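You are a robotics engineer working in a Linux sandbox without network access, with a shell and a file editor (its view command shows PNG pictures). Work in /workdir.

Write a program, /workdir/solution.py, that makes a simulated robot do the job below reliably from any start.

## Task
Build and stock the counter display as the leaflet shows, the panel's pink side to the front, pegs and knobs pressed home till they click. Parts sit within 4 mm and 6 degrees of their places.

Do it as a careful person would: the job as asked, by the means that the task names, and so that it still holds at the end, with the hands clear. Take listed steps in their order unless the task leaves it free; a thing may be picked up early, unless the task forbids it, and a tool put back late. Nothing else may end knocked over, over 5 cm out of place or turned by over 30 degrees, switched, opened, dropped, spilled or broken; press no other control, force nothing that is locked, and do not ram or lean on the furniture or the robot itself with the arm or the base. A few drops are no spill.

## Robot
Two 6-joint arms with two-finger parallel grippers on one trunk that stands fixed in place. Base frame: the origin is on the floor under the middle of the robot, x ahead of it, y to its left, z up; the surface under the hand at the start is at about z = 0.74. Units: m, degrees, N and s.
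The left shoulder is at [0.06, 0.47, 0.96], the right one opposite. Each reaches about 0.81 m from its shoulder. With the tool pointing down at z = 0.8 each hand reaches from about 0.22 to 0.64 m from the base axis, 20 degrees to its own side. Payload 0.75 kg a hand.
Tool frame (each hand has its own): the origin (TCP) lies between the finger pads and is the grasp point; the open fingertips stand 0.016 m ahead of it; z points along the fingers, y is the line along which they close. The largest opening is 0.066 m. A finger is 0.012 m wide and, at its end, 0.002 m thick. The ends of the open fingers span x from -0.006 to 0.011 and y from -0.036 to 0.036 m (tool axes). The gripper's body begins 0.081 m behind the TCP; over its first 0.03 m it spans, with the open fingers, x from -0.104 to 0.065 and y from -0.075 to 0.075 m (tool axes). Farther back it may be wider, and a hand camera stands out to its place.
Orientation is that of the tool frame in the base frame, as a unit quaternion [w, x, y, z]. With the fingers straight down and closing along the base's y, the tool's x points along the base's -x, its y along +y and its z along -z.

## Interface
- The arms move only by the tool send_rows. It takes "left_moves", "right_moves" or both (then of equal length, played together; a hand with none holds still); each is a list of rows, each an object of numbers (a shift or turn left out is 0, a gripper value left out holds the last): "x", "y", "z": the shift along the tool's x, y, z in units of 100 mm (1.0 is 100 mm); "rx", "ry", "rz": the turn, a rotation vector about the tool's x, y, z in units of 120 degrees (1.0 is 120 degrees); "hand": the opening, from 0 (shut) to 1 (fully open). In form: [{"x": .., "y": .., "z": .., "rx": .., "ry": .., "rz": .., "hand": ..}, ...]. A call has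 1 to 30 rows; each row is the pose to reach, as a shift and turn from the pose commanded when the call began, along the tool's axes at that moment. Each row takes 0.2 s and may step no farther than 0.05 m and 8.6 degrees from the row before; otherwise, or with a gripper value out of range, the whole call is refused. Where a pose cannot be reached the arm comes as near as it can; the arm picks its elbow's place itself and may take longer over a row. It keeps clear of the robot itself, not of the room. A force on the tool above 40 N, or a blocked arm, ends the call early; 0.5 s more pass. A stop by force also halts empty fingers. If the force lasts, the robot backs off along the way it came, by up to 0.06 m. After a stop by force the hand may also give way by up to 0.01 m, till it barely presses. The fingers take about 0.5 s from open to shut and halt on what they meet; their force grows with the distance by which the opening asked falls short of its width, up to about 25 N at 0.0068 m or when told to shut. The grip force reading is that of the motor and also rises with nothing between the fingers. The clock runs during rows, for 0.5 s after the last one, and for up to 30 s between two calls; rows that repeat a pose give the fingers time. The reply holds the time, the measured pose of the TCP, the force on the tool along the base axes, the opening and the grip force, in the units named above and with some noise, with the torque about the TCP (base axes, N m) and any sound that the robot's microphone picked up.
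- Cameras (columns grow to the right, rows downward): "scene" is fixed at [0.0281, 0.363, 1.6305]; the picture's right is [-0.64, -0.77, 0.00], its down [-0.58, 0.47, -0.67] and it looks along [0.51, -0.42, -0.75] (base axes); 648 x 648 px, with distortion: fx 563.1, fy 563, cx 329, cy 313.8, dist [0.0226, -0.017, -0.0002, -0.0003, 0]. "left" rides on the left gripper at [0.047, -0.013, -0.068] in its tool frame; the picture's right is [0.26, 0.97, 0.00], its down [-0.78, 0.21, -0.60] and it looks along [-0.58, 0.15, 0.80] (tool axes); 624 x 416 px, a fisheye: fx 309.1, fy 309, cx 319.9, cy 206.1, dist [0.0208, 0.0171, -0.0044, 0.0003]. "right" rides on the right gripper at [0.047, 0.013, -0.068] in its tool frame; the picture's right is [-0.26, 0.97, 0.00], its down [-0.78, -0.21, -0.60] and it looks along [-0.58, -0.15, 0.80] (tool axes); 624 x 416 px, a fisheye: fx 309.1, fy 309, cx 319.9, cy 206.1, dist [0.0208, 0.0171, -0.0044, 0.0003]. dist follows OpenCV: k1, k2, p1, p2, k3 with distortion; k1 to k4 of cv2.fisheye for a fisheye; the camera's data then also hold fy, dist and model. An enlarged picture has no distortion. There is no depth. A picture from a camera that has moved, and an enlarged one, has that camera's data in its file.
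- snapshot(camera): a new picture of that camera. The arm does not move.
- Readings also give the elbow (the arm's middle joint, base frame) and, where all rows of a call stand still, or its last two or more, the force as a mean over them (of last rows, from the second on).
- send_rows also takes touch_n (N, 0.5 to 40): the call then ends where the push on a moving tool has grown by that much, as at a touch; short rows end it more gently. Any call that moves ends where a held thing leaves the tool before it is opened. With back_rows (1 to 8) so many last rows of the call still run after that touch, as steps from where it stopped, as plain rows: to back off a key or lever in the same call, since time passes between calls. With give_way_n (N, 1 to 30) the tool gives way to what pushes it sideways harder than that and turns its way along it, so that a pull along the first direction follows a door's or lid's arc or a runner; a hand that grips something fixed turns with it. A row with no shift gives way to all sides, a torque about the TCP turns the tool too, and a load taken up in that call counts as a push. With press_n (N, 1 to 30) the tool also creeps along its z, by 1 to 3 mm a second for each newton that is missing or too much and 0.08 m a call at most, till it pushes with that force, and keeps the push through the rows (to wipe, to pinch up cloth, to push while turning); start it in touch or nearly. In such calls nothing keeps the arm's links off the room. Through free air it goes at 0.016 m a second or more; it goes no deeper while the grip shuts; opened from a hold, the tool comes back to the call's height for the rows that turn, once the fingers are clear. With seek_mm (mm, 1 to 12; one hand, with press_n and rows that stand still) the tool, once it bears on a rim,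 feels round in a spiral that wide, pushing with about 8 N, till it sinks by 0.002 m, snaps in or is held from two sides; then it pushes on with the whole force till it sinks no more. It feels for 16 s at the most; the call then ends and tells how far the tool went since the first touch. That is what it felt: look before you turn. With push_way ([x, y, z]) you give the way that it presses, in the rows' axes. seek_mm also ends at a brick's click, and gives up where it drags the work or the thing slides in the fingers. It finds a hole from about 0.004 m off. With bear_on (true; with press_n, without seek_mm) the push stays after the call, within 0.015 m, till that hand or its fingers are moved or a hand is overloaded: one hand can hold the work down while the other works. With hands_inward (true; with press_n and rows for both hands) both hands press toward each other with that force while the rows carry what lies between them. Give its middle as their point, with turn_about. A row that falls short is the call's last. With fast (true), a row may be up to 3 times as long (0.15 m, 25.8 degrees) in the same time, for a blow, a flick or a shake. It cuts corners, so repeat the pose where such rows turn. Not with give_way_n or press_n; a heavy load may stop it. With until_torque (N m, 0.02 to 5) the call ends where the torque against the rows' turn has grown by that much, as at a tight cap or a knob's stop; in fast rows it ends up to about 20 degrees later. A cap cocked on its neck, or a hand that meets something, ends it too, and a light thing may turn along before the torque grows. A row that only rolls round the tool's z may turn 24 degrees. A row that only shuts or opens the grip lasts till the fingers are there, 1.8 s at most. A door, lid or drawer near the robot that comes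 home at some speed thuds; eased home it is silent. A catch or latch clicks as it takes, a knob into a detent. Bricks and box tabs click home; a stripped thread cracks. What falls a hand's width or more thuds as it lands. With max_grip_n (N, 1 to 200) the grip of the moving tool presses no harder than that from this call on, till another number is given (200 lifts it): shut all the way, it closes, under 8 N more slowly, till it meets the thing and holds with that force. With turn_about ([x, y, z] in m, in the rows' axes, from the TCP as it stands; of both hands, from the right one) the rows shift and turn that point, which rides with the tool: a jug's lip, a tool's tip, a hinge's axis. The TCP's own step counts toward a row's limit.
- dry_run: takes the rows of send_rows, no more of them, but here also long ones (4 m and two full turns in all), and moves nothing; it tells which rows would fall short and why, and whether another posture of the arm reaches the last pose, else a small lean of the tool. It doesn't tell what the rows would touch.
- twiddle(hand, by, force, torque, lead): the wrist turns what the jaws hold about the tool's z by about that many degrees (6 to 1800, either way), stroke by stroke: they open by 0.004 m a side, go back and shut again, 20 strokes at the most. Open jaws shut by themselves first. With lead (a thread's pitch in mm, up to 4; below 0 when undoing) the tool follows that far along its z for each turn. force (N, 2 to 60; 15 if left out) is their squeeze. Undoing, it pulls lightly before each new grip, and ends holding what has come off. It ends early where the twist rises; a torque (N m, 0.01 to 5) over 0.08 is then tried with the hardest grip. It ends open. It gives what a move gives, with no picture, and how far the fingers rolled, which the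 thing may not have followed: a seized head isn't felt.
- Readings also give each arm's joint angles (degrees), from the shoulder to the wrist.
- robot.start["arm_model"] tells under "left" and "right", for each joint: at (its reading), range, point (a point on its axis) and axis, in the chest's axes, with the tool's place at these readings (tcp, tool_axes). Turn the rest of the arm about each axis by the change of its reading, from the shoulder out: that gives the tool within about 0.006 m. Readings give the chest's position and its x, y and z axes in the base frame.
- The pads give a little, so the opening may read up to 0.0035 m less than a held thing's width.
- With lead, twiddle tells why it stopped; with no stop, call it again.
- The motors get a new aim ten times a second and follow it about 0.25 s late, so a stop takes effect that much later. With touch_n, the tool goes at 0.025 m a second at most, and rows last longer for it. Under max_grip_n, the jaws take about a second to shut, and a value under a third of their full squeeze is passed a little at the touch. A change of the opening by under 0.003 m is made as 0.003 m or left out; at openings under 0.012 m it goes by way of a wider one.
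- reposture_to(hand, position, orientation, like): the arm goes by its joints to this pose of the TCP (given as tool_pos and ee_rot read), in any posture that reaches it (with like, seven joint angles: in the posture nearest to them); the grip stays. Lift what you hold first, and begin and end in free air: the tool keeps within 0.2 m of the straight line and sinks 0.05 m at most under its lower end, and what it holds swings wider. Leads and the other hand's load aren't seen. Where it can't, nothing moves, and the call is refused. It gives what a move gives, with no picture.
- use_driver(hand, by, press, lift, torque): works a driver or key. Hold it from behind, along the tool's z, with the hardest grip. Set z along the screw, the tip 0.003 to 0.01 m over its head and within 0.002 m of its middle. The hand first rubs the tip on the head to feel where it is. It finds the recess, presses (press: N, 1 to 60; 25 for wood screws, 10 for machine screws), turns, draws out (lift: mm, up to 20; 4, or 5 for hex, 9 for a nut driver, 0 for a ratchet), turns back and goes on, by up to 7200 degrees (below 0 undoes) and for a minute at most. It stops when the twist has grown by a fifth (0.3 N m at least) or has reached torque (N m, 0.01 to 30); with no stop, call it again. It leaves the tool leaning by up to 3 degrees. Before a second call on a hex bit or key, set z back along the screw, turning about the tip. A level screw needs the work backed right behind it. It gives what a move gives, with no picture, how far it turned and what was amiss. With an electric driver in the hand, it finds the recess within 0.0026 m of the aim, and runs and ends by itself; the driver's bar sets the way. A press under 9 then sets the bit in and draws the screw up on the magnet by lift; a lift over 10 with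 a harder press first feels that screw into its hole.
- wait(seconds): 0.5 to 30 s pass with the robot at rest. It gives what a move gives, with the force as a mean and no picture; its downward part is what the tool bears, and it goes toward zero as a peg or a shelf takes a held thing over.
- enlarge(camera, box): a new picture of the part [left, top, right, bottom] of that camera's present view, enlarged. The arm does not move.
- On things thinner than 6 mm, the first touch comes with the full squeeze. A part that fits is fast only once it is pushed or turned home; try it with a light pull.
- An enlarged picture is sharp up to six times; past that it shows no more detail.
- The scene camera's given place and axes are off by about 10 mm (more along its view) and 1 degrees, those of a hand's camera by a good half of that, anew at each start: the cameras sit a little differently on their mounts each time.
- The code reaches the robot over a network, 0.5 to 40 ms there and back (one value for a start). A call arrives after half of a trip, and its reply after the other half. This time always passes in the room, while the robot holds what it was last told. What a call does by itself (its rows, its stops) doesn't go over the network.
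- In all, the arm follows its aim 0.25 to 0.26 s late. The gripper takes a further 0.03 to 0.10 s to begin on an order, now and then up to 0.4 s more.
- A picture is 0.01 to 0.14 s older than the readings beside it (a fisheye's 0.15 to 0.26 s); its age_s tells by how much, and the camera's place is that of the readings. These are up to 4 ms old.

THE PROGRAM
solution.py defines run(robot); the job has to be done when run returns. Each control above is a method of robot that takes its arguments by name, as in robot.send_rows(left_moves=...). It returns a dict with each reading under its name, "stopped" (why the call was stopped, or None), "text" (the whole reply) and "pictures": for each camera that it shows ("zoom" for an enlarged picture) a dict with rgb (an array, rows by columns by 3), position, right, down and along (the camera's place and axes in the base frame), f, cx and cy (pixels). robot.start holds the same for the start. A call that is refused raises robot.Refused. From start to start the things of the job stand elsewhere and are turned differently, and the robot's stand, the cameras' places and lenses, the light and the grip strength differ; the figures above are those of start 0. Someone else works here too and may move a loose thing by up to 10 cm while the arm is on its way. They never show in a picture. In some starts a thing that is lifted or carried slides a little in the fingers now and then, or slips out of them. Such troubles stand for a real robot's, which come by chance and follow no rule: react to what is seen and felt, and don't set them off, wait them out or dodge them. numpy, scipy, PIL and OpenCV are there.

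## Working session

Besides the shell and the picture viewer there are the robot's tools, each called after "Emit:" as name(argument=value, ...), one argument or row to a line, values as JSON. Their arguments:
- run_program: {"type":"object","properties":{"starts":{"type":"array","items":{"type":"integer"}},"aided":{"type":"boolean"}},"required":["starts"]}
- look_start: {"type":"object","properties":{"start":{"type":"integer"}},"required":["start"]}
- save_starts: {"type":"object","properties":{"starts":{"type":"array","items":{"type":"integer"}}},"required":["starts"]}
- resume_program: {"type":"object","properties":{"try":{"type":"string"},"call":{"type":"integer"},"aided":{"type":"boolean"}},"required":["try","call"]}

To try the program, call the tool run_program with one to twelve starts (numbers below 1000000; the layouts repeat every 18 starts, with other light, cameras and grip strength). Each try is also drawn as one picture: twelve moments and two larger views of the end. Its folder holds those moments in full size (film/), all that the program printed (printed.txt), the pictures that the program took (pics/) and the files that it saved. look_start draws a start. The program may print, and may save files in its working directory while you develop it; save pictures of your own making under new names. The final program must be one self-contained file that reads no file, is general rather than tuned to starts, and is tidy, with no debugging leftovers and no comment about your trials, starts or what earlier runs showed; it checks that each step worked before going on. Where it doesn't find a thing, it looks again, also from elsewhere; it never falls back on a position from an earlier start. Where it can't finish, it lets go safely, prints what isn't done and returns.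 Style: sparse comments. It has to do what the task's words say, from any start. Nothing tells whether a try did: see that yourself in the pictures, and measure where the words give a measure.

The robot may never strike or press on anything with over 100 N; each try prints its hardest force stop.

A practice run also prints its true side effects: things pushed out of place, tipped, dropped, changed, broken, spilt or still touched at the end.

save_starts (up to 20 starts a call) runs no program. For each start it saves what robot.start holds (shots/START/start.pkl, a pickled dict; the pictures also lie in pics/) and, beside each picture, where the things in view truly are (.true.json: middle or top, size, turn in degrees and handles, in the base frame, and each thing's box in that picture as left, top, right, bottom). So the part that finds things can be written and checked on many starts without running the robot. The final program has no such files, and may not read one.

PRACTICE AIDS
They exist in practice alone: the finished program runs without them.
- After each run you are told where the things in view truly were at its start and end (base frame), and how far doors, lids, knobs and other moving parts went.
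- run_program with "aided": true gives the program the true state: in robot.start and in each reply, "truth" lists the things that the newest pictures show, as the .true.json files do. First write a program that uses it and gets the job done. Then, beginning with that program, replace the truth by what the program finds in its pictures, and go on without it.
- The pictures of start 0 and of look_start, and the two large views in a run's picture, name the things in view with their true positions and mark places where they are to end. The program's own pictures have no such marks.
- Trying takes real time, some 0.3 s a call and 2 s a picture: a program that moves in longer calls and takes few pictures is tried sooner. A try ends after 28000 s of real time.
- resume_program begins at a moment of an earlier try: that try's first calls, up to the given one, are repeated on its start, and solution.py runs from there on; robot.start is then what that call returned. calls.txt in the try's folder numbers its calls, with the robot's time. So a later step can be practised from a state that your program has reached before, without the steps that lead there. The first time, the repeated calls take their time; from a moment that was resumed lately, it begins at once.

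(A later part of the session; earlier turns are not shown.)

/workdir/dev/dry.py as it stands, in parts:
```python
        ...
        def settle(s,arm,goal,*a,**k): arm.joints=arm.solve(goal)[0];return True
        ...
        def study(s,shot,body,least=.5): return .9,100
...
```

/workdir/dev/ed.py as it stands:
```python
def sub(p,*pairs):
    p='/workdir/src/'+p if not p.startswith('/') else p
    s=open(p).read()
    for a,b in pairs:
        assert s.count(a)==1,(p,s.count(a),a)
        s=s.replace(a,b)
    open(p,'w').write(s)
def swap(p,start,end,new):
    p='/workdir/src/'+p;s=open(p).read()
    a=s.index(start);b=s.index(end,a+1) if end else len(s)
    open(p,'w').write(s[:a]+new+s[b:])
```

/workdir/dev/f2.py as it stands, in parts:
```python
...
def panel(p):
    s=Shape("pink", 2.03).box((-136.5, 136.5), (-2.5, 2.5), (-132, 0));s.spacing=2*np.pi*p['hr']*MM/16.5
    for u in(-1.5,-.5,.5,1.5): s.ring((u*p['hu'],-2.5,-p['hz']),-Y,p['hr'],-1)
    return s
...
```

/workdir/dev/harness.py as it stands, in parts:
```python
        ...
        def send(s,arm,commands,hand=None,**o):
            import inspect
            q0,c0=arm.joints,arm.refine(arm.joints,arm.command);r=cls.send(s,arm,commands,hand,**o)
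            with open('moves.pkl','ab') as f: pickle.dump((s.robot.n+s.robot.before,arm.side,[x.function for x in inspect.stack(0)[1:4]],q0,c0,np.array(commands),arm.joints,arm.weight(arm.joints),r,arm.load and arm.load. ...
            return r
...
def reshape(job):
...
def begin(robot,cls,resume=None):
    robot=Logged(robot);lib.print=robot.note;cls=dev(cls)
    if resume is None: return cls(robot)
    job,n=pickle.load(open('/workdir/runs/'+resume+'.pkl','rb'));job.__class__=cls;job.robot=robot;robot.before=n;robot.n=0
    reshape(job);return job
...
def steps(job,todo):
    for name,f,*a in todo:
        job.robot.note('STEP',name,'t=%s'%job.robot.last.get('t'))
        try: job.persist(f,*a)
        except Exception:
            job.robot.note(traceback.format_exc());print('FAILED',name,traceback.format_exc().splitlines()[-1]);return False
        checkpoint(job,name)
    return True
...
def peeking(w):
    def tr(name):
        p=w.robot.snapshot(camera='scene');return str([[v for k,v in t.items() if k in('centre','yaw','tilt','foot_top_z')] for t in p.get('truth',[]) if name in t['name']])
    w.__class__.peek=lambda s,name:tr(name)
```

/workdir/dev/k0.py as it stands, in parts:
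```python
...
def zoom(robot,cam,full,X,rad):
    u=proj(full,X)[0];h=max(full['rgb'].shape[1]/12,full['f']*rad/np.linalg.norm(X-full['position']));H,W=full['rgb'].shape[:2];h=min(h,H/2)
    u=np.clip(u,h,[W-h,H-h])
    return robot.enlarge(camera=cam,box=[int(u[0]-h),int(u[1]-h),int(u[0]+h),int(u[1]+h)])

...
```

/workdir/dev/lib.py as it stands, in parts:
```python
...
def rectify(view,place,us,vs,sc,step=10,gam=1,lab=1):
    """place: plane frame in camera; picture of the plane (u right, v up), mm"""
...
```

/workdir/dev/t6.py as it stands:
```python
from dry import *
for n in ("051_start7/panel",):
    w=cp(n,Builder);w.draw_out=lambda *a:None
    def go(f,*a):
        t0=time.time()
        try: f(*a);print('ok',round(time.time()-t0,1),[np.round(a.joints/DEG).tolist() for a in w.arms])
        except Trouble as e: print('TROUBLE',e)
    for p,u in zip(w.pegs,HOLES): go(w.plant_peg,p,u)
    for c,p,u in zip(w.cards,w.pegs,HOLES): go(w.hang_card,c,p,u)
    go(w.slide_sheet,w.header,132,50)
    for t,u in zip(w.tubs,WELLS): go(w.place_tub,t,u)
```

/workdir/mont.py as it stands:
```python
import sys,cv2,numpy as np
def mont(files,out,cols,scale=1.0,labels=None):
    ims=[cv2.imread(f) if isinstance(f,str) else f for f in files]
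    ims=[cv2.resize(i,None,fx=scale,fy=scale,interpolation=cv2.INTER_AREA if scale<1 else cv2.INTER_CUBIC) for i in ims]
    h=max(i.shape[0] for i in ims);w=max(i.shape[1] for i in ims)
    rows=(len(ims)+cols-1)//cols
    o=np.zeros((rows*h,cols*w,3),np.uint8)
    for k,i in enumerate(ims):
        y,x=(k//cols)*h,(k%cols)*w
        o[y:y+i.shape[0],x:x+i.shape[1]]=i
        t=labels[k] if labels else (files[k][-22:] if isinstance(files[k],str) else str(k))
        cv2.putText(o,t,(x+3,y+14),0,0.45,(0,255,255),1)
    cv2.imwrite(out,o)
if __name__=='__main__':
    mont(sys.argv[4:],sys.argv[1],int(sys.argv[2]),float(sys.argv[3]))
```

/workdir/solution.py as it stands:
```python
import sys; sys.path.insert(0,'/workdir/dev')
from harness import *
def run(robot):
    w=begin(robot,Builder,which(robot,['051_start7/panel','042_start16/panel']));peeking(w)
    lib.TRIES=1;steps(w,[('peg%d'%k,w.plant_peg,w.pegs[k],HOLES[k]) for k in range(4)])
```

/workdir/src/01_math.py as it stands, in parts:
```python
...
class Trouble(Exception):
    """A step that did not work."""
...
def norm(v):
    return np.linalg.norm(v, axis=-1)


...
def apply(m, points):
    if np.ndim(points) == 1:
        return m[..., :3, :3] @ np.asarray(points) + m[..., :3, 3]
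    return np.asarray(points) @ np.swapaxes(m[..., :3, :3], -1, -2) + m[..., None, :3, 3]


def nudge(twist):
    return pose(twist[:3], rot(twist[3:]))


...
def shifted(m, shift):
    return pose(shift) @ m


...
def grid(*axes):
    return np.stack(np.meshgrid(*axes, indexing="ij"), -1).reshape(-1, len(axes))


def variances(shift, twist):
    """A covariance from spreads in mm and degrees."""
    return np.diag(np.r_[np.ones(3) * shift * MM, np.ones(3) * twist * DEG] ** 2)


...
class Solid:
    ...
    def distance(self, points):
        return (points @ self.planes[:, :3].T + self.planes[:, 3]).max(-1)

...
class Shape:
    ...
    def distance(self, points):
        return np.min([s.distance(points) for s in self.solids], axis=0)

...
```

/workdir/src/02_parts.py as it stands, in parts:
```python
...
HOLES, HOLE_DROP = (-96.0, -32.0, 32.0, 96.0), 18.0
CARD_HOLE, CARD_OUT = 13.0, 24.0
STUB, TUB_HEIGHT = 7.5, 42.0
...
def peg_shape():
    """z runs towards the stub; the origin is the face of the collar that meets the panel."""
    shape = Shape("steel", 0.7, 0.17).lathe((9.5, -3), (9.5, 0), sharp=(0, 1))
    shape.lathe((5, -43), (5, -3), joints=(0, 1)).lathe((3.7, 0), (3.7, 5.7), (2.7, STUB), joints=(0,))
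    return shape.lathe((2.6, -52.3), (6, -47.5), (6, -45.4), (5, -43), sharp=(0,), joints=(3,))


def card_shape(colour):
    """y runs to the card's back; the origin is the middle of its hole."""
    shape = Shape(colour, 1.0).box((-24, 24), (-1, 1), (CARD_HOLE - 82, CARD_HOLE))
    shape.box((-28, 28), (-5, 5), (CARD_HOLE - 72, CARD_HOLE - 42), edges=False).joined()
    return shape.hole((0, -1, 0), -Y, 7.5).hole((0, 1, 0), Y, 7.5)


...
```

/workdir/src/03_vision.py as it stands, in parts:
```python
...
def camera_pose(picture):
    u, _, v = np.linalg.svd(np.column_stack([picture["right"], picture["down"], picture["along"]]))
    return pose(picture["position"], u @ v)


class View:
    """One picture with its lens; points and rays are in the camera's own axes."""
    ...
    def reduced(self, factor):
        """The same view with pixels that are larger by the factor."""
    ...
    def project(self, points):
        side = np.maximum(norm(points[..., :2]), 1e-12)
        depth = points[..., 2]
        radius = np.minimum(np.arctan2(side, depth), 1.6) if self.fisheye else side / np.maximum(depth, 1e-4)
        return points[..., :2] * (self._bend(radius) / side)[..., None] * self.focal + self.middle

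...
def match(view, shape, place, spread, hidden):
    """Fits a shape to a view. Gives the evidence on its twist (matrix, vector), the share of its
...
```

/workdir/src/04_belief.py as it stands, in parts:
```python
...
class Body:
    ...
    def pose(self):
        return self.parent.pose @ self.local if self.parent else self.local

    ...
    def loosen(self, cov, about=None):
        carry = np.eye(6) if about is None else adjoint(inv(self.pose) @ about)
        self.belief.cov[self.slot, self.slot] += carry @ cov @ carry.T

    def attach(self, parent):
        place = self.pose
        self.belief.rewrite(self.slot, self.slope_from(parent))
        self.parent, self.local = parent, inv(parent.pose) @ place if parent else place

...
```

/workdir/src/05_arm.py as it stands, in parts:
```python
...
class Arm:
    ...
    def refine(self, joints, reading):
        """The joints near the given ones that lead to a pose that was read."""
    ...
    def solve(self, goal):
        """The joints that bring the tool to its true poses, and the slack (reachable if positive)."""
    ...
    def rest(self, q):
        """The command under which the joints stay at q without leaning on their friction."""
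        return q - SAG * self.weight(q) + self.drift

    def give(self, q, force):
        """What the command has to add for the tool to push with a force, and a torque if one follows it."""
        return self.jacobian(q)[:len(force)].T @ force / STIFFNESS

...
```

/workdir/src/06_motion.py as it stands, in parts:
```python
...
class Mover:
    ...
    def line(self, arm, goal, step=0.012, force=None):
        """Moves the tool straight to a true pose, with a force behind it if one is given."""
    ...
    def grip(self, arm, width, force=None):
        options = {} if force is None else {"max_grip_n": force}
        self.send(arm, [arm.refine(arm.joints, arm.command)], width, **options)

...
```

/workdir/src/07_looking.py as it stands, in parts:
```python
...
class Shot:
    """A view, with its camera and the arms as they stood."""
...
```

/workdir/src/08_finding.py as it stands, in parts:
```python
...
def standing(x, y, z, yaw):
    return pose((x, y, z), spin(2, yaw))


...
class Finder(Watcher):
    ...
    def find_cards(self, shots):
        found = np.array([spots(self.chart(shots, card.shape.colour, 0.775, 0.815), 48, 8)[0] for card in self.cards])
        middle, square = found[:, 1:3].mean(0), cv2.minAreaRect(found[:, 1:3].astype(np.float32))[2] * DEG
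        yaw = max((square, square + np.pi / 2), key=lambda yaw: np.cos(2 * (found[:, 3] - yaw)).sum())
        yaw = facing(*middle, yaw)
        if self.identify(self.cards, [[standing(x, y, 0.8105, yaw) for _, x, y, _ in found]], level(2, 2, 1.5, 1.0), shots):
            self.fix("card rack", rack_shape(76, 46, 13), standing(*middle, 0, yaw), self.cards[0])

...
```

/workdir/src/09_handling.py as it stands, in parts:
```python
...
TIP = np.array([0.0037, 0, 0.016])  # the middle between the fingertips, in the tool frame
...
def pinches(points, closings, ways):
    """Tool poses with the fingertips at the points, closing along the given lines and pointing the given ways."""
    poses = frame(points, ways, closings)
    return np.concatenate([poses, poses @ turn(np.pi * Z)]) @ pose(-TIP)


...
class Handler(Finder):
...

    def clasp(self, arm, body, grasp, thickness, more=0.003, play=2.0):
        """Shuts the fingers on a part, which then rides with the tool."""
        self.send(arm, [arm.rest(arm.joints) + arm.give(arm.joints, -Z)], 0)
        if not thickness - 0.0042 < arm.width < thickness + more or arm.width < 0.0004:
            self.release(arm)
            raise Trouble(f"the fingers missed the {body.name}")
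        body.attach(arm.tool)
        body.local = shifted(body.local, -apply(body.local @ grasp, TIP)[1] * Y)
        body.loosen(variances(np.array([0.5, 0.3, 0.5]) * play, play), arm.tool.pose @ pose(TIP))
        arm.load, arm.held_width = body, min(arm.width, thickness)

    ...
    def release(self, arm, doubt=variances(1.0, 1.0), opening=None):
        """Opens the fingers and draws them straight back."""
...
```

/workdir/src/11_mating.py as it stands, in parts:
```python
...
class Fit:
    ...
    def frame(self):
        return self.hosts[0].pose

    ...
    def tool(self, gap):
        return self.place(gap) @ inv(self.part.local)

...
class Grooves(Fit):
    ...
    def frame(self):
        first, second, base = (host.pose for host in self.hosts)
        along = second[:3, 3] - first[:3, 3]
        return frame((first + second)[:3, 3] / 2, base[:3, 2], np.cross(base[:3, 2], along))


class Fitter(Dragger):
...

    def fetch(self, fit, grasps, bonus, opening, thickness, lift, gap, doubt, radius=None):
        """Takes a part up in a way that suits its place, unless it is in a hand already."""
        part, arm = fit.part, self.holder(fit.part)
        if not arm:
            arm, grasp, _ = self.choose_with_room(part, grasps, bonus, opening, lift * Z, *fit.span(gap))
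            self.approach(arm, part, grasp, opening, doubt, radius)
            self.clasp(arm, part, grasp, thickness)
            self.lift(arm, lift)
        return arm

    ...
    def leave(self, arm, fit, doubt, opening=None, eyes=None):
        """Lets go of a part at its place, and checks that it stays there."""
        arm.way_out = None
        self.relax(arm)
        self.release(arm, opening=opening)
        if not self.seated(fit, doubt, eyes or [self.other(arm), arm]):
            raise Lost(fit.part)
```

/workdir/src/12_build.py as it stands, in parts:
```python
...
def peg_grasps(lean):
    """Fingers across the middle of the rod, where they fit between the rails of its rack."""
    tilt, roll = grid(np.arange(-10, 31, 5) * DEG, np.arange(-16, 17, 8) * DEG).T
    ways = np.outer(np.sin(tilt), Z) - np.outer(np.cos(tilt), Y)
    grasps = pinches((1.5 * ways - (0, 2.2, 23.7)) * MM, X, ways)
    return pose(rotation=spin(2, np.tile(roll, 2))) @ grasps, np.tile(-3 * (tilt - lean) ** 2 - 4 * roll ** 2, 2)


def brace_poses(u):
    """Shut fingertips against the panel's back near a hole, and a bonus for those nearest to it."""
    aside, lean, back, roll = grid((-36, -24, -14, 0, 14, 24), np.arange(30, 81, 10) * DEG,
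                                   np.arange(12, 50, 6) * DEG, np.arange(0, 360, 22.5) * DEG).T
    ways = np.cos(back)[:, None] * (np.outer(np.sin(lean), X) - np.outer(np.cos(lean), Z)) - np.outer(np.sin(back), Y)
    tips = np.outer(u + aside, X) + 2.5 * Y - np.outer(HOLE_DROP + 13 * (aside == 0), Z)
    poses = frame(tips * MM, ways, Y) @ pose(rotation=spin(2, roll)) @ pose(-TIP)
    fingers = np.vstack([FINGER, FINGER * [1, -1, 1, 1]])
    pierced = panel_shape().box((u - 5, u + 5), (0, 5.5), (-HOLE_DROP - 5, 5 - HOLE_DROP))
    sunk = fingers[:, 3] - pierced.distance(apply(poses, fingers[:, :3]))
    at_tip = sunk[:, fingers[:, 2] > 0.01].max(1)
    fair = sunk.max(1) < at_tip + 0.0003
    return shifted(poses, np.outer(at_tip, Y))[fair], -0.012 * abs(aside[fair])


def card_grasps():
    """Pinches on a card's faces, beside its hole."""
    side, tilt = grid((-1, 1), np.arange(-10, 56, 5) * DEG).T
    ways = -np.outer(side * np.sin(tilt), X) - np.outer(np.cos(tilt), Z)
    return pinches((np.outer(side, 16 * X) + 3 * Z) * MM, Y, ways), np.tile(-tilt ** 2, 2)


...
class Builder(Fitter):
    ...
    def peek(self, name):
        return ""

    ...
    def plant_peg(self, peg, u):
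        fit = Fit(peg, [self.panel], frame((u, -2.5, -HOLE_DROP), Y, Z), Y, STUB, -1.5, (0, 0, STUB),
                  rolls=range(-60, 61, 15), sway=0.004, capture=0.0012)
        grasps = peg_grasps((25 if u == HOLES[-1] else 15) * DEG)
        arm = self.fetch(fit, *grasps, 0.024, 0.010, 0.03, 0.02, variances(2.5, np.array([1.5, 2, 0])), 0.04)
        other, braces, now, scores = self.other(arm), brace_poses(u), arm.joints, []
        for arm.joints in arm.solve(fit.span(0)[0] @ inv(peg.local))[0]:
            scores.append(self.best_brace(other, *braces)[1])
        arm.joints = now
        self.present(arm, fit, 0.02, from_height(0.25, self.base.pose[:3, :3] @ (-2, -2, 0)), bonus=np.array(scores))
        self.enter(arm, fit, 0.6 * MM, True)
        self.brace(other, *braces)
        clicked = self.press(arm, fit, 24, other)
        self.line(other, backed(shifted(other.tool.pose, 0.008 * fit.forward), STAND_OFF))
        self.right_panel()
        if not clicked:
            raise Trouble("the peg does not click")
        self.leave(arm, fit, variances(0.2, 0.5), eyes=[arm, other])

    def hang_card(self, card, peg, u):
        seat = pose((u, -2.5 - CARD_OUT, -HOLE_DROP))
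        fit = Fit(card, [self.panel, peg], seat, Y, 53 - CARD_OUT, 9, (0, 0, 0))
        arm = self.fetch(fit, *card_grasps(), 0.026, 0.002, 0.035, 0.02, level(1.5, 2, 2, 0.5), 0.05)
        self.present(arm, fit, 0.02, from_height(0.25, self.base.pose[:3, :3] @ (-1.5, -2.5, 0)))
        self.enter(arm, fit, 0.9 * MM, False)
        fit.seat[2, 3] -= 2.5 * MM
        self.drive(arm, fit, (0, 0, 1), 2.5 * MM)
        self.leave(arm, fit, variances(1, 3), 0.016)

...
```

```bash
cd /workdir; cat > dev/p4.py <<'EOF'
from dry import *
from PIL import Image
def load(f):
    p=json.load(open(f[:-4]+'.json'));p['rgb']=np.array(Image.open(f))[...,:3];return p
if __name__=='__main__':
  out=[]
  for ck,k,fs in (('061_start7/peg2',3,('486','488')),('051_start7/panel',0,('260','262'))):
    w,n=pickle.load(open('/workdir/runs/'+ck+'.pkl','rb'));w.__class__=Builder;reshape(w);a=w.right;peg=w.pegs[k]
    a.joints=np.array([-21,27,115,13,25,147] if k else [0,25,119,0,22,0])*DEG;a.width=.0246
    for f in fs:
        p=load('/workdir/runs/061_start7/pics/%s_zoom.png'%f)
        for _ in range(4): a.joints=a.refine(a.joints,camera_pose(p)@inv(a.mount))
        peg.loosen(variances(2.5,np.array([1.5,2,0])));sh=Shot(View(p,w.gains['right']),a.camera,w.arms);print(w.study(sh,peg))
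    P=peg.pose;plane=frame(P[:3,3],Z,P[:3,2])
    for h in (0,-5):
        out.append(rectify(sh.view,inv(a.camera.pose)@plane@pose(h*MM*Z),(-24,24),(-54,10),9,2,lab=2))
  cv2.imwrite('/workdir/v/a.png',np.vstack([np.hstack(out[:2]),np.hstack(out[2:])]))
EOF
./py p4.py
```

```text
(np.float64(0.8999365519422446), np.float64(243.8828055763483))
(np.float64(0.8691106456241966), np.float64(243.35098077477505))
(np.float64(0.8949402102635342), np.float64(217.4704710940388))
(np.float64(0.8968542499785935), np.float64(226.90412524458415))
```

View /workdir/v/a.png

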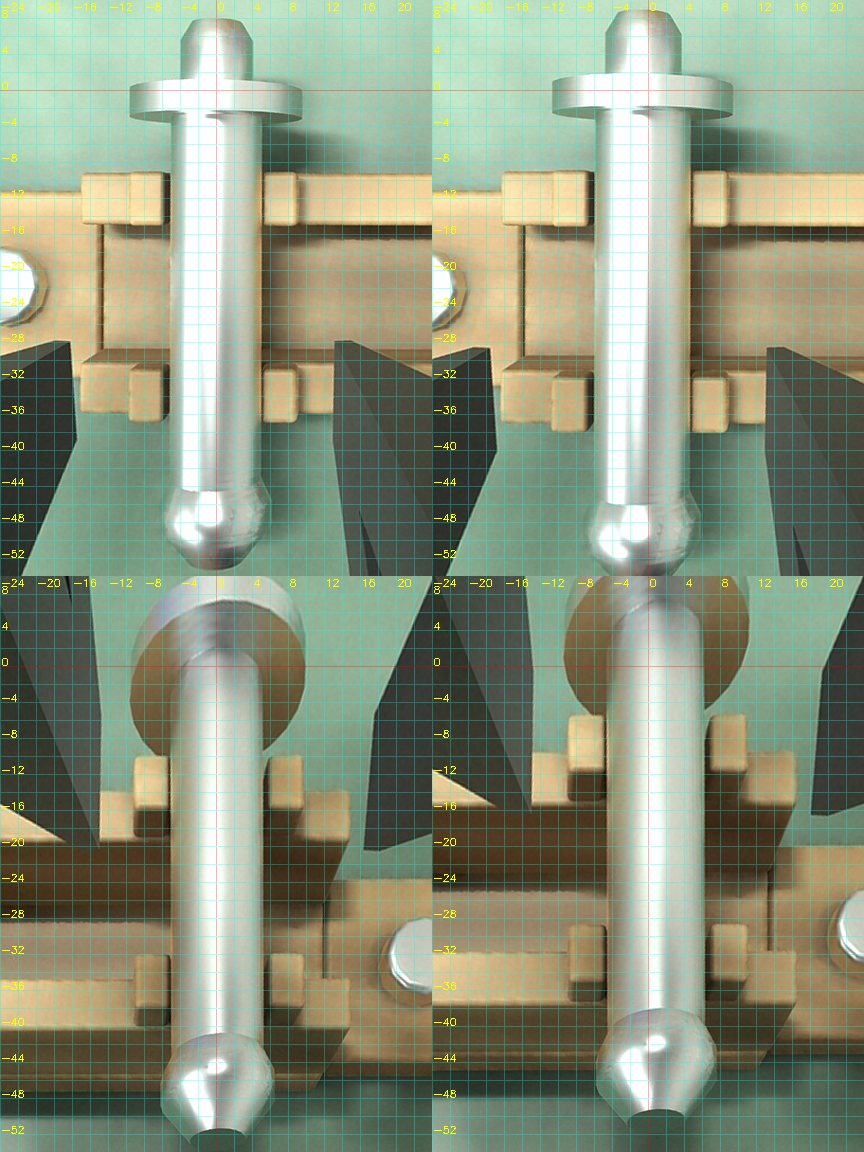

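```bash
cd /workdir; ls v | head -80; ls data; ls runs | head -30
```

```text
a.png
b.png
c.png
z.png
cal_10208.pkl
cal_10438.pkl
cam3.npy
ctl0.pkl
ctl_10113.pkl
ctl_10281.pkl
grip.pkl
grip0.pkl
hys.pkl
hys2.pkl
loc2.pkl
loc_10208.pkl
loc_10438.pkl
o.txt
pnp.pkl
post.pkl
ramp.pkl
ramp2.pkl
ramp3.pkl
sv_0.pkl
sv_1.pkl
sv_11.pkl
sv_14.pkl
sv_16.pkl
sv_4.pkl
sv_6.pkl
sv_9.pkl
views53.pkl
w_0.pkl
w_1.pkl
w_11.pkl
w_14.pkl
w_16.pkl
w_4.pkl
w_6.pkl
w_9.pkl
002_start1
003_start3
004_start0
005_start0
006_start0
006_start1
007_start0
008_start17
008_start3
009_start17
010_start0
011_start3
012_start3
013_start3
014_start0
015_start0
016_start0
017_start0
017_start1
017_start11
017_start14
017_start16
017_start4
017_start6
017_start9
018_start11
018_start14
018_start6
019_start11
019_start14
```

```bash
cd /workdir; ls runs/00[2-8]*/pics | head -70; grep -l "enlarge" runs/00*/solution.py
```

```text
runs/002_start1/pics:
000_left.json
000_left.png
000_right.json
000_right.png
000_scene.json
000_scene.png

runs/003_start3/pics:
000_left.json
000_left.png
000_right.json
000_right.png
000_scene.json
000_scene.png
001_zoom.json
001_zoom.png
002_zoom.json
002_zoom.png
003_zoom.json
003_zoom.png
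004_zoom.json
004_zoom.png
005_zoom.json
005_zoom.png
006_zoom.json
006_zoom.png
007_zoom.json
007_zoom.png
008_zoom.json
008_zoom.png
009_zoom.json
009_zoom.png

runs/004_start0/pics:
000_left.json
000_left.png
000_right.json
000_right.png
000_scene.json
000_scene.png
004_left.json
004_left.png
009_zoom.json
009_zoom.png
010_zoom.json
010_zoom.png
011_zoom.json
011_zoom.png

runs/005_start0/pics:
000_left.json
000_left.png
000_right.json
000_right.png
000_scene.json
000_scene.png

runs/006_start0/pics:
000_left.json
000_left.png
000_right.json
000_right.png
000_scene.json
000_scene.png

runs/006_start1/pics:
000_left.json
000_left.png
000_right.json
runs/003_start3/solution.py
runs/004_start0/solution.py
runs/009_start17/solution.py
```

```bash
cd /workdir; python3 mont.py v/a.png 4 0.5 runs/003_start3/pics/00[1-9]_zoom.png runs/004_start0/pics/*zoom.png
```

```text
(no output)
```

View /workdir/v/a.png

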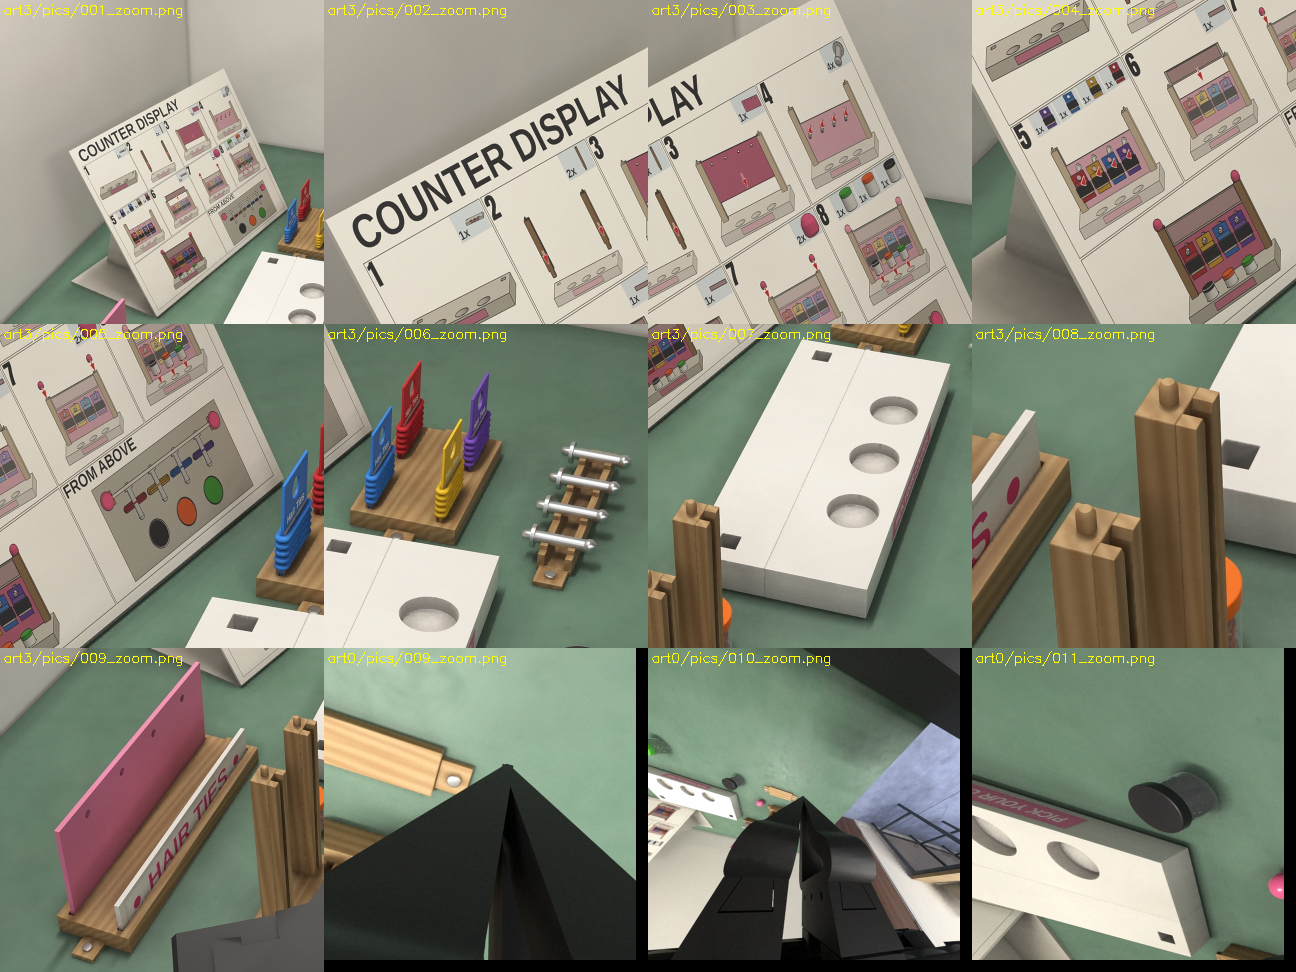

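```bash
cd /workdir; cat > /tmp/r.py <<'EOF'
import cv2,numpy as np
im=cv2.imread('/workdir/runs/003_start3/pics/005_zoom.png');print(im.shape)
big=cv2.resize(im[120:540,160:600],None,fx=2.5,fy=2.5,interpolation=cv2.INTER_CUBIC)
cv2.imwrite('/workdir/v/a.png',big)
EOF
python3 /tmp/r.py
```

```text
(648, 648, 3)
```

View /workdir/v/a.png

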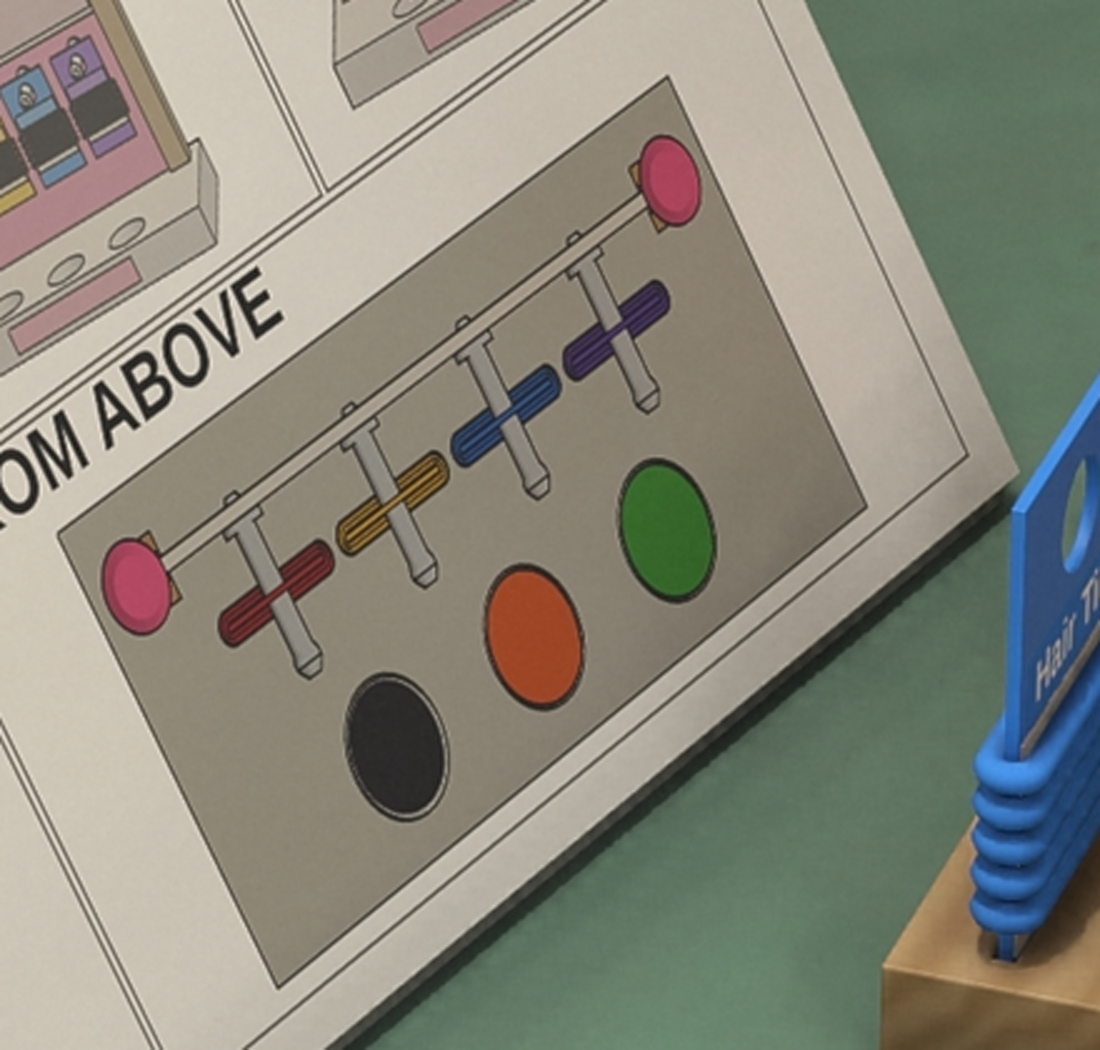

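```bash
cd /workdir; cat > /tmp/r.py <<'EOF'
import cv2,numpy as np
im=cv2.imread('/workdir/v/a.png');s=4
src=np.float32([(58,533),(668,76),(867,507),(278,988)]);dst=np.float32([(0,0),(330,0),(330,150),(0,150)])*s
r=cv2.warpPerspective(im,cv2.getPerspectiveTransform(src,dst),(330*s,100*s),flags=cv2.INTER_CUBIC)
for v in range(20,100,10):
    cv2.line(r,(0,v*s),(9999,v*s),(0,255,255),1);cv2.putText(r,str(v),(2,v*s-2),0,.4,(0,255,255))
cv2.imwrite('/workdir/v/b.png',r)
EOF
python3 /tmp/r.py
```

```text
(no output)
```

View /workdir/v/b.png

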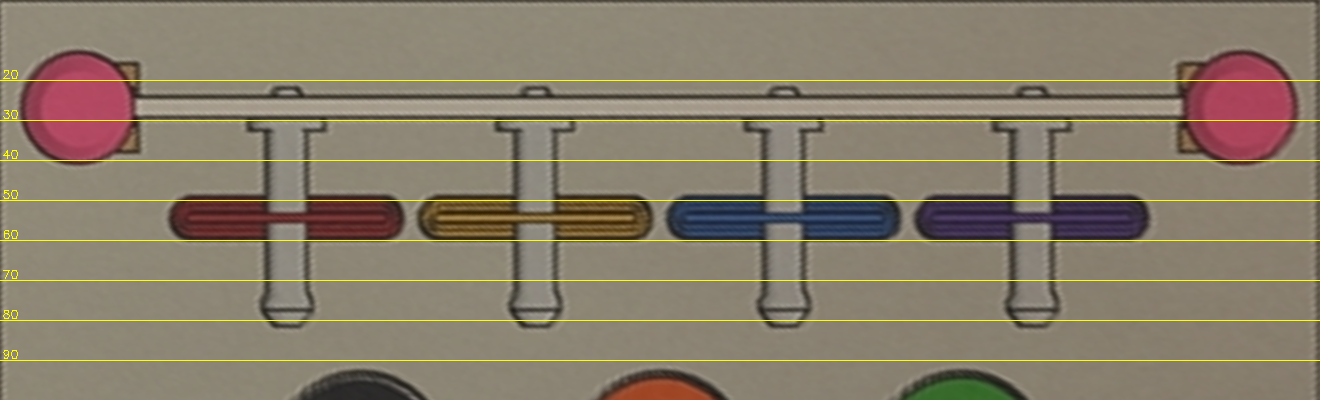

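```bash
cd /workdir; cat > /tmp/e.py <<'EOF'
from ed import *
sub('02_parts.py',("CARD_HOLE, CARD_OUT = 13.0, 24.0","CARD_HOLE, CARD_OUT = 13.0, 25.0"),
("shape.box((-28, 28), (-5, 5),","shape.box((-29, 29), (-5.3, 5.3),"))
sub('08_finding.py',("standing(x, y, 0.8105, yaw)","standing(x, y, 0.812, yaw)"))
sub('12_build.py',
("    grasps = pinches((1.5 * ways - (0, 2.2, 23.7)) * MM, X, ways)","    grasps = pinches((np.outer(3.0 * np.tan(tilt), Z) - (0, 3.0, 23.4)) * MM, X, ways)"),
("grid((-36, -24, -14, 0, 14, 24),","grid((-48, -36, -24, -14, 0, 14, 24),"),
("Y, STUB, -1.5, (0, 0, STUB),\n                  rolls=range(-60, 61, 15), sway=0.004, capture=0.0012)","Y, STUB, -2.5, (0, 0, STUB),\n                  rolls=range(-60, 61, 15), sway=0.004, capture=0.0012)"),
("peg_grasps((25 if u == HOLES[-1] else 15) * DEG)","peg_grasps((22 if u == HOLES[-1] else 10) * DEG)"),
("variances(2.5, np.array([1.5, 2, 0])), 0.04)","variances(2.5, np.array([1.5, 2, 0])), 0.04,\n                         np.outer((1.2, -1.2, 2.4, -2.4), MM * Z))"),
("self.fetch(fit, *card_grasps(), 0.026,","self.fetch(fit, *card_grasps(), 0.017,"),
("self.leave(arm, fit, variances(1, 3), 0.016)","self.leave(arm, fit, variances(1, 3), 0.012)"))
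sub('11_mating.py',
("lift, gap, doubt, radius=None):","lift, gap, doubt, radius=None, gropes=()):"),
("            self.clasp(arm, part, grasp, thickness)\n","            self.clasp(arm, part, grasp, thickness, gropes=gropes)\n"))
swap('09_handling.py','    def clasp(','        body.attach(arm.tool)','''    def clasp(self, arm, body, grasp, thickness, more=0.003, play=2.0, gropes=()):
        """Shuts the fingers on a part, which then rides with the tool. Where they catch on something beside
        the part, they try again with each of the shifts in `gropes`."""
        for shift in (*gropes, None):
            self.send(arm, [arm.rest(arm.joints) + arm.give(arm.joints, -Z)], 0)
            if shift is None or arm.width < thickness + more:
                break
            print("  > grope", arm.width, shift)
            self.grip(arm, arm.opening)
            self.settle(arm, body.pose @ shifted(grasp, shift), TIP, 0.6 * MM, 1.0 * DEG, 5)
        if not thickness - 0.0042 < arm.width < thickness + more or arm.width < 0.0004:
            self.release(arm)
            raise Trouble(f"the fingers missed the {body.name}")
''')
EOF
./py /tmp/e.py; ./py t6.py; cat > solution.py <<'EOF'
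import sys; sys.path.insert(0,'/workdir/dev')
from harness import *
def run(robot):
    w=begin(robot,Builder,'061_start7/peg2');peeking(w)
    print(w.peek('peg'),w.peek('post'))
    lib.TRIES=1;steps(w,[('peg3',w.plant_peg,w.pegs[3],HOLES[3])]+[('card%d'%k,w.hang_card,w.cards[k],w.pegs[k],HOLES[k]) for k in range(4)])
    print(w.peek('card'))
EOF
```

```text
GRASP peg right [0.0 -3.0 -22.6] z [0.00 -0.97 0.26] x [0.00 -0.26 -0.97] -0.19
GRASP brace [-82.0 5.5 -18.0] [0.76 -0.59 -0.28] -0.48
ok 8.2 [[20.0, 53.0, 63.0, 72.0, 97.0, -15.0], [-58.0, 32.0, 73.0, -5.0, 43.0, -58.0]]
GRASP peg right [0.0 -3.0 -22.9] z [0.00 -0.98 0.17] x [0.00 -0.17 -0.98] -0.12
GRASP brace [-32.0 5.9 -31.0] [0.66 -0.50 -0.56] 0.0
ok 5.3 [[28.0, 51.0, 55.0, 59.0, 87.0, 8.0], [-56.0, 32.0, 67.0, -1.0, 64.0, -56.0]]
GRASP peg right [0.0 -3.0 -22.9] z [0.00 -0.98 0.17] x [0.00 -0.17 -0.98] -0.06
GRASP brace [18.0 6.4 -18.0] [0.79 -0.41 -0.46] -0.22
ok 5.0 [[31.0, 49.0, 61.0, 69.0, 77.0, -0.0], [-56.0, 32.0, 65.0, 8.0, 78.0, -56.0]]
GRASP peg right [0.0 -3.0 -22.6] z [0.00 -0.97 0.26] x [0.00 0.26 0.97] -0.04
GRASP brace [72.0 4.0 -18.0] [0.79 -0.41 -0.46] -1.36
ok 4.9 [[35.0, 57.0, 46.0, 68.0, 75.0, -81.0], [-59.0, 29.0, 73.0, 20.0, 84.0, 121.0]]
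GRASP red card right [16.0 0.0 3.0] z [-0.42 0.00 -0.91] x [0.91 0.00 -0.42] -0.91
ok 1.5 [[30.0, -1.0, 155.0, 130.0, 54.0, -111.0], [-53.0, 41.0, 54.0, -18.0, 68.0, 43.0]]
GRASP yellow card right [16.0 0.0 3.0] z [-0.34 0.00 -0.94] x [0.94 0.00 -0.34] -0.15
ok 1.2 [[37.0, 7.0, 144.0, 132.0, 54.0, -88.0], [-50.0, 32.0, 66.0, -15.0, 68.0, 46.0]]
GRASP blue card right [16.0 0.0 3.0] z [-0.26 0.00 -0.97] x [-0.97 0.00 0.26] -0.54
ok 1.5 [[48.0, 27.0, 135.0, 154.0, 73.0, -84.0], [-46.0, 24.0, 79.0, -12.0, 68.0, -130.0]]
GRASP purple card right [-16.0 0.0 3.0] z [-0.09 0.00 -1.00] x [-1.00 0.00 0.09] 0.05
ok 1.6 [[77.0, 18.0, 110.0, -84.0, 33.0, 43.0], [-47.0, 26.0, 75.0, -4.0, 77.0, -134.0]]
GRASP header left [-11.0 2.9 -10.2] z [0.61 0.30 -0.73] x [-0.77 -0.00 -0.64] -6.08
ok 2.2 [[40.0, 22.0, 81.0, 39.0, 53.0, -61.0], [-74.0, 4.0, 108.0, 60.0, 42.0, -101.0]]
GRASP black tub right [0.0 -0.1 -18.0] z [0.30 -0.17 -0.94] x [0.81 -0.47 0.35] 0.39
ok 3.4 [[24.0, 3.0, 141.0, 83.0, 50.0, -59.0], [-71.0, 42.0, 70.0, 18.0, 57.0, 122.0]]
GRASP orange tub right [-0.0 0.1 -18.0] z [-0.25 -0.22 -0.94] x [-0.70 -0.63 0.34] 0.32
ok 4.5 [[47.0, 9.0, 144.0, 136.0, 40.0, -72.0], [-68.0, 32.0, 89.0, 21.0, 51.0, 113.0]]
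GRASP green tub left [-0.0 -0.2 -18.0] z [-0.43 -0.26 -0.86] x [0.75 0.43 -0.50] -0.12
ok 4.4 [[70.0, 40.0, 77.0, -23.0, 41.0, 52.0], [-76.0, -14.0, 145.0, 48.0, 25.0, -80.0]]
```

Emit:
resume_program(
  try="061_start7",
  call=435,
  aided=true,
)

```text
start 7: the program ran to its end; ended at 650 s after 9 calls; force stops 0; side effects: none; picture: runs/062_start7/film.png
truly, at the start (base frame, m): display base middle [0.593, -0.125, 0.757], turned -93.0 degrees; grooved post middle [0.555, 0.28, 0.854], turned -180.0 degrees; grooved post middle [0.555, 0.21, 0.854], turned -180.0 degrees; pink peg panel middle [0.746, 0.2, 0.81], turned -90.0 degrees; header sign middle [0.695, 0.2, 0.769], turned -90.0 degrees; red hair tie card middle [0.625, -0.442, 0.784], turned -90.0 degrees; yellow hair tie card middle [0.565, -0.358, 0.784], turned -90.0 degrees; blue hair tie card middle [0.625, -0.358, 0.784], turned -90.0 degrees; purple hair tie card middle [0.565, -0.442, 0.784], turned -90.0 degrees; black elastics tub middle [0.414, -0.186, 0.761], turned -135.0 degrees; orange elastics tub middle [0.426, -0.077, 0.761], turned 47.0 degrees; green elastics tub middle [0.57, 0.105, 0.761], turned 68.0 degrees; pink post knob middle [0.457, 0.251, 0.76], turned -91.0 degrees; pink post knob middle [0.457, 0.197, 0.76], turned -93.0 degrees; display peg middle [0.466, -0.331, 0.761], turned -90.0 degrees; display peg middle [0.466, -0.377, 0.761], turned -90.0 degrees
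truly, at the end (base frame, m): display base middle [0.359, -0.014, 0.757], turned -88.0 degrees; grooved post middle [0.402, 0.13, 0.858], turned -88.0 degrees; grooved post middle [0.412, -0.154, 0.858], turned 92.0 degrees; pink peg panel middle [0.407, -0.011, 0.84], turned -88.0 degrees; header sign middle [0.695, 0.2, 0.769], turned -90.0 degrees; red hair tie card middle [0.625, -0.442, 0.784], turned -90.0 degrees; yellow hair tie card middle [0.565, -0.358, 0.784], turned -90.0 degrees; blue hair tie card middle [0.625, -0.358, 0.784], turned -90.0 degrees; purple hair tie card middle [0.565, -0.442, 0.784], turned -90.0 degrees; black elastics tub middle [0.382, -0.342, 0.761], turned -165.0 degrees; orange elastics tub middle [0.26, -0.266, 0.761], turned 16.0 degrees; green elastics tub middle [0.377, 0.237, 0.761], turned 98.0 degrees; pink post knob middle [0.457, 0.251, 0.76], turned -91.0 degrees; pink post knob middle [0.457, 0.197, 0.76], turned -93.0 degrees; display peg middle [0.466, -0.331, 0.761], turned -90.0 degrees; display peg middle [0.383, -0.043, 0.887], turned -87.0 degrees
[[[0.407, -0.011, 0.84], -88.0, 90, [0.774, 0.906]], [[0.466, -0.331, 0.761], -90.0, 90, [0.751, 0.771]], [[0.383, -0.043, 0.887], -87.0, 91, [0.876, 0.899]]] [[[0.402, 0.13, 0.858], -88.0, 0, [0.748, 0.969]], [[0.412, -0.154, 0.858], 92.0, 0, [0.748, 0.969]], [[0.457, 0.251, 0.76], -91.0, 0, [0.748, 0.773]], [[0.457, 0.197, 0.76], -93.0, 0, [0.748, 0.773]]]
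FAILED peg3 lib.Lost: the peg is not where it was
[[[0.625, -0.442, 0.784], -90.0, 0, [0.743, 0.825]], [[0.565, -0.358, 0.784], -90.0, 0, [0.743, 0.825]], [[0.625, -0.358, 0.784], -90.0, 0, [0.743, 0.825]], [[0.565, -0.442, 0.784], -90.0, 0, [0.743, 0.825]]]
```

```bash
cd /workdir; ./lg 062 | head -20; python3 mont.py v/a.png 2 1 runs/062*/ov/*.jpg
```

```text
STEP peg3 t=634.1
GRASP peg right [0.0 -3.0 -22.6] z [0.00 -0.97 0.26] x [0.00 0.26 0.97] 0.01
#438 reposture_to {'hand': 'left'} [0.4618, 0.0227, 0.9357] F[-2.0, 0.6, -1.6] w0.0 g24.1
#439 {'left': 21} [0.2676, 0.4403, 1.0702] F[5.7, -0.7, 5.7] w0.0 g23.9
#440 reposture_to {'hand': 'right'} [0.3732, -0.0461, 0.9475] F[5.9, 8.5, 0.7] w0.0246 g0.0
#441 {'right': 27} [0.4463, -0.3007, 0.8671] F[0.6, 1.2, 5.2] w0.0246 g0.1
#442 {'right': 7} [0.4482, -0.3338, 0.8141] F[-0.9, -1.4, -2.3] w0.0246 g0.0
   see 0443_000_r peg 0.50 134 [-0.4 -4.2 0.3][-4.4 2.2 -0.0]
the peg is not where it was
Traceback (most recent call last):
  File "/workdir/dev/harness.py", line 85, in steps
    try: job.persist(f,*a)
         ~~~~~~~~~~~^^^^^^
  File "/workdir/src/12_build.py", line 244, in persist
    raise trouble
  File "/workdir/src/12_build.py", line 240, in persist
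    return step(*parts)
  File "/workdir/src/12_build.py", line 184, in plant_peg
    arm = self.fetch(fit, *grasps, 0.024, 0.010, 0.03, 0.02, variances(2.5, np.array([1.5, 2, 0])), 0.04,
```

View /workdir/v/a.png

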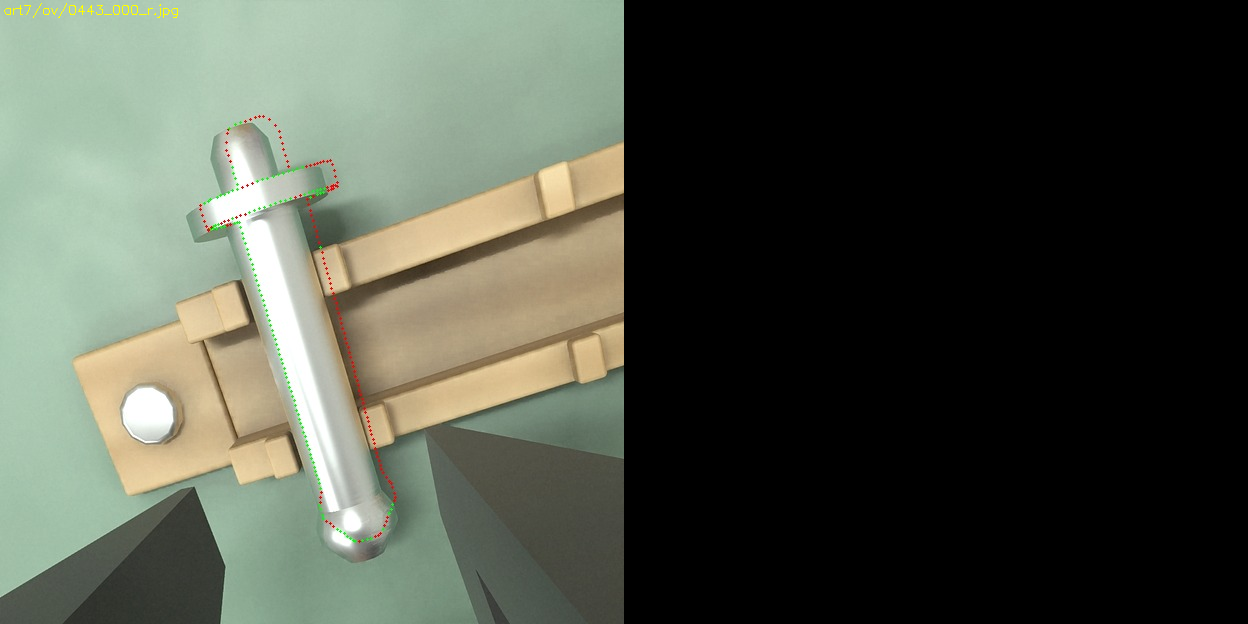

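```bash
cd /workdir; cat > dev/p5.py <<'EOF'
from p4 import *
import os
def cases():
  if os.path.exists('/workdir/data/pegcases.pkl'): return pickle.load(open('/workdir/data/pegcases.pkl','rb'))
  out=[]
  w,n=pickle.load(open('/workdir/runs/051_start7/panel.pkl','rb'));w.__class__=Builder;reshape(w);a=w.right
  for f in sorted(glob.glob('/workdir/runs/06[12]_start7/pics/*zoom.png')):
    p=load(f);c=camera_pose(p)
    if c[1,3]>-.25: continue
    a.joints=a.solve(c@inv(a.mount))[0]
    for _ in range(4): a.joints=a.refine(a.joints,c@inv(a.mount))
    v=View(p,w.gains['right']);cam=a.camera.pose
    peg=min(w.pegs,key=lambda b:norm(v.project(apply(inv(cam),apply(b.pose,-.023*Z)))-312))
    S=variances(np.array([3,3,3]),np.array([1.5,2,0.1]));P=inv(cam)@peg.pose
    r=max((match(v,peg.shape,P,S,nothing) for _ in range(6)),key=lambda r:r[2] if r else 0);print(f[-22:],r[2])
    out.append((p,w.gains['right'],P@nudge(r[4]),r[2]))
  pickle.dump(out,open('/workdir/data/pegcases.pkl','wb'));return out
if __name__=='__main__':
  sh=peg_shape();R=np.random.default_rng(1)
  for p,g,P,best in cases():
    v=View(p,g);v=v.reduced(sh.roughness*v.focal[0]/sh.distance(inv(P)[None,:3,3])[0]);S=variances(3.2,np.array([1.8,2.2,0.5]));res=[];t=time.time()
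    for k in range(14):
        tw=R.multivariate_normal(np.zeros(6),S);Q=P@nudge(tw);r=match(v,sh,Q,S,nothing)
        res.append((r[2],norm(v.project(apply(Q@nudge(r[4]),np.array([0*Z,-.05*Z])))-v.project(apply(P,np.array([0*Z,-.05*Z])))).max()) if r else (0,99))
    res=np.array(res);print('%.2f'%best,'bad',(res[:,1]>2).sum(),np.round(res[res[:,1]>2,0],2),'t %.2f'%((time.time()-t)/14))
EOF
./py p5.py
```

```text
art7/pics/260_zoom.png 0.8353556514214191
art7/pics/262_zoom.png 0.8712900566447411
art7/pics/331_zoom.png 0.8920830834235585
art7/pics/336_zoom.png 0.8848130135717663
art7/pics/400_zoom.png 0.8730652342988016
art7/pics/402_zoom.png 0.8606621459302013
art7/pics/486_zoom.png 0.9331316960790852
art7/pics/488_zoom.png 0.9272001850922479
art7/pics/491_zoom.png 0.9356160036946664
0.84 bad 3 [0.71 0.76 0.76] t 0.22
0.87 bad 0 [] t 0.10
0.89 bad 1 [0.85] t 0.13
0.88 bad 2 [0.87 0.86] t 0.12
0.87 bad 2 [0.8  0.76] t 0.17
0.86 bad 3 [0.85 0.85 0.72] t 0.12
0.93 bad 9 [0.51 0.56 0.58 0.72 0.65 0.56 0.62 0.57 0.24] t 0.32
0.93 bad 12 [0.6  0.58 0.62 0.56 0.6  0.65 0.85 0.61 0.64 0.6  0.68 0.69] t 0.37
0.94 bad 13 [0.53 0.54 0.53 0.51 0.49 0.44 0.52 0.48 0.51 0.51 0.5  0.6  0.51] t 0.38
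```

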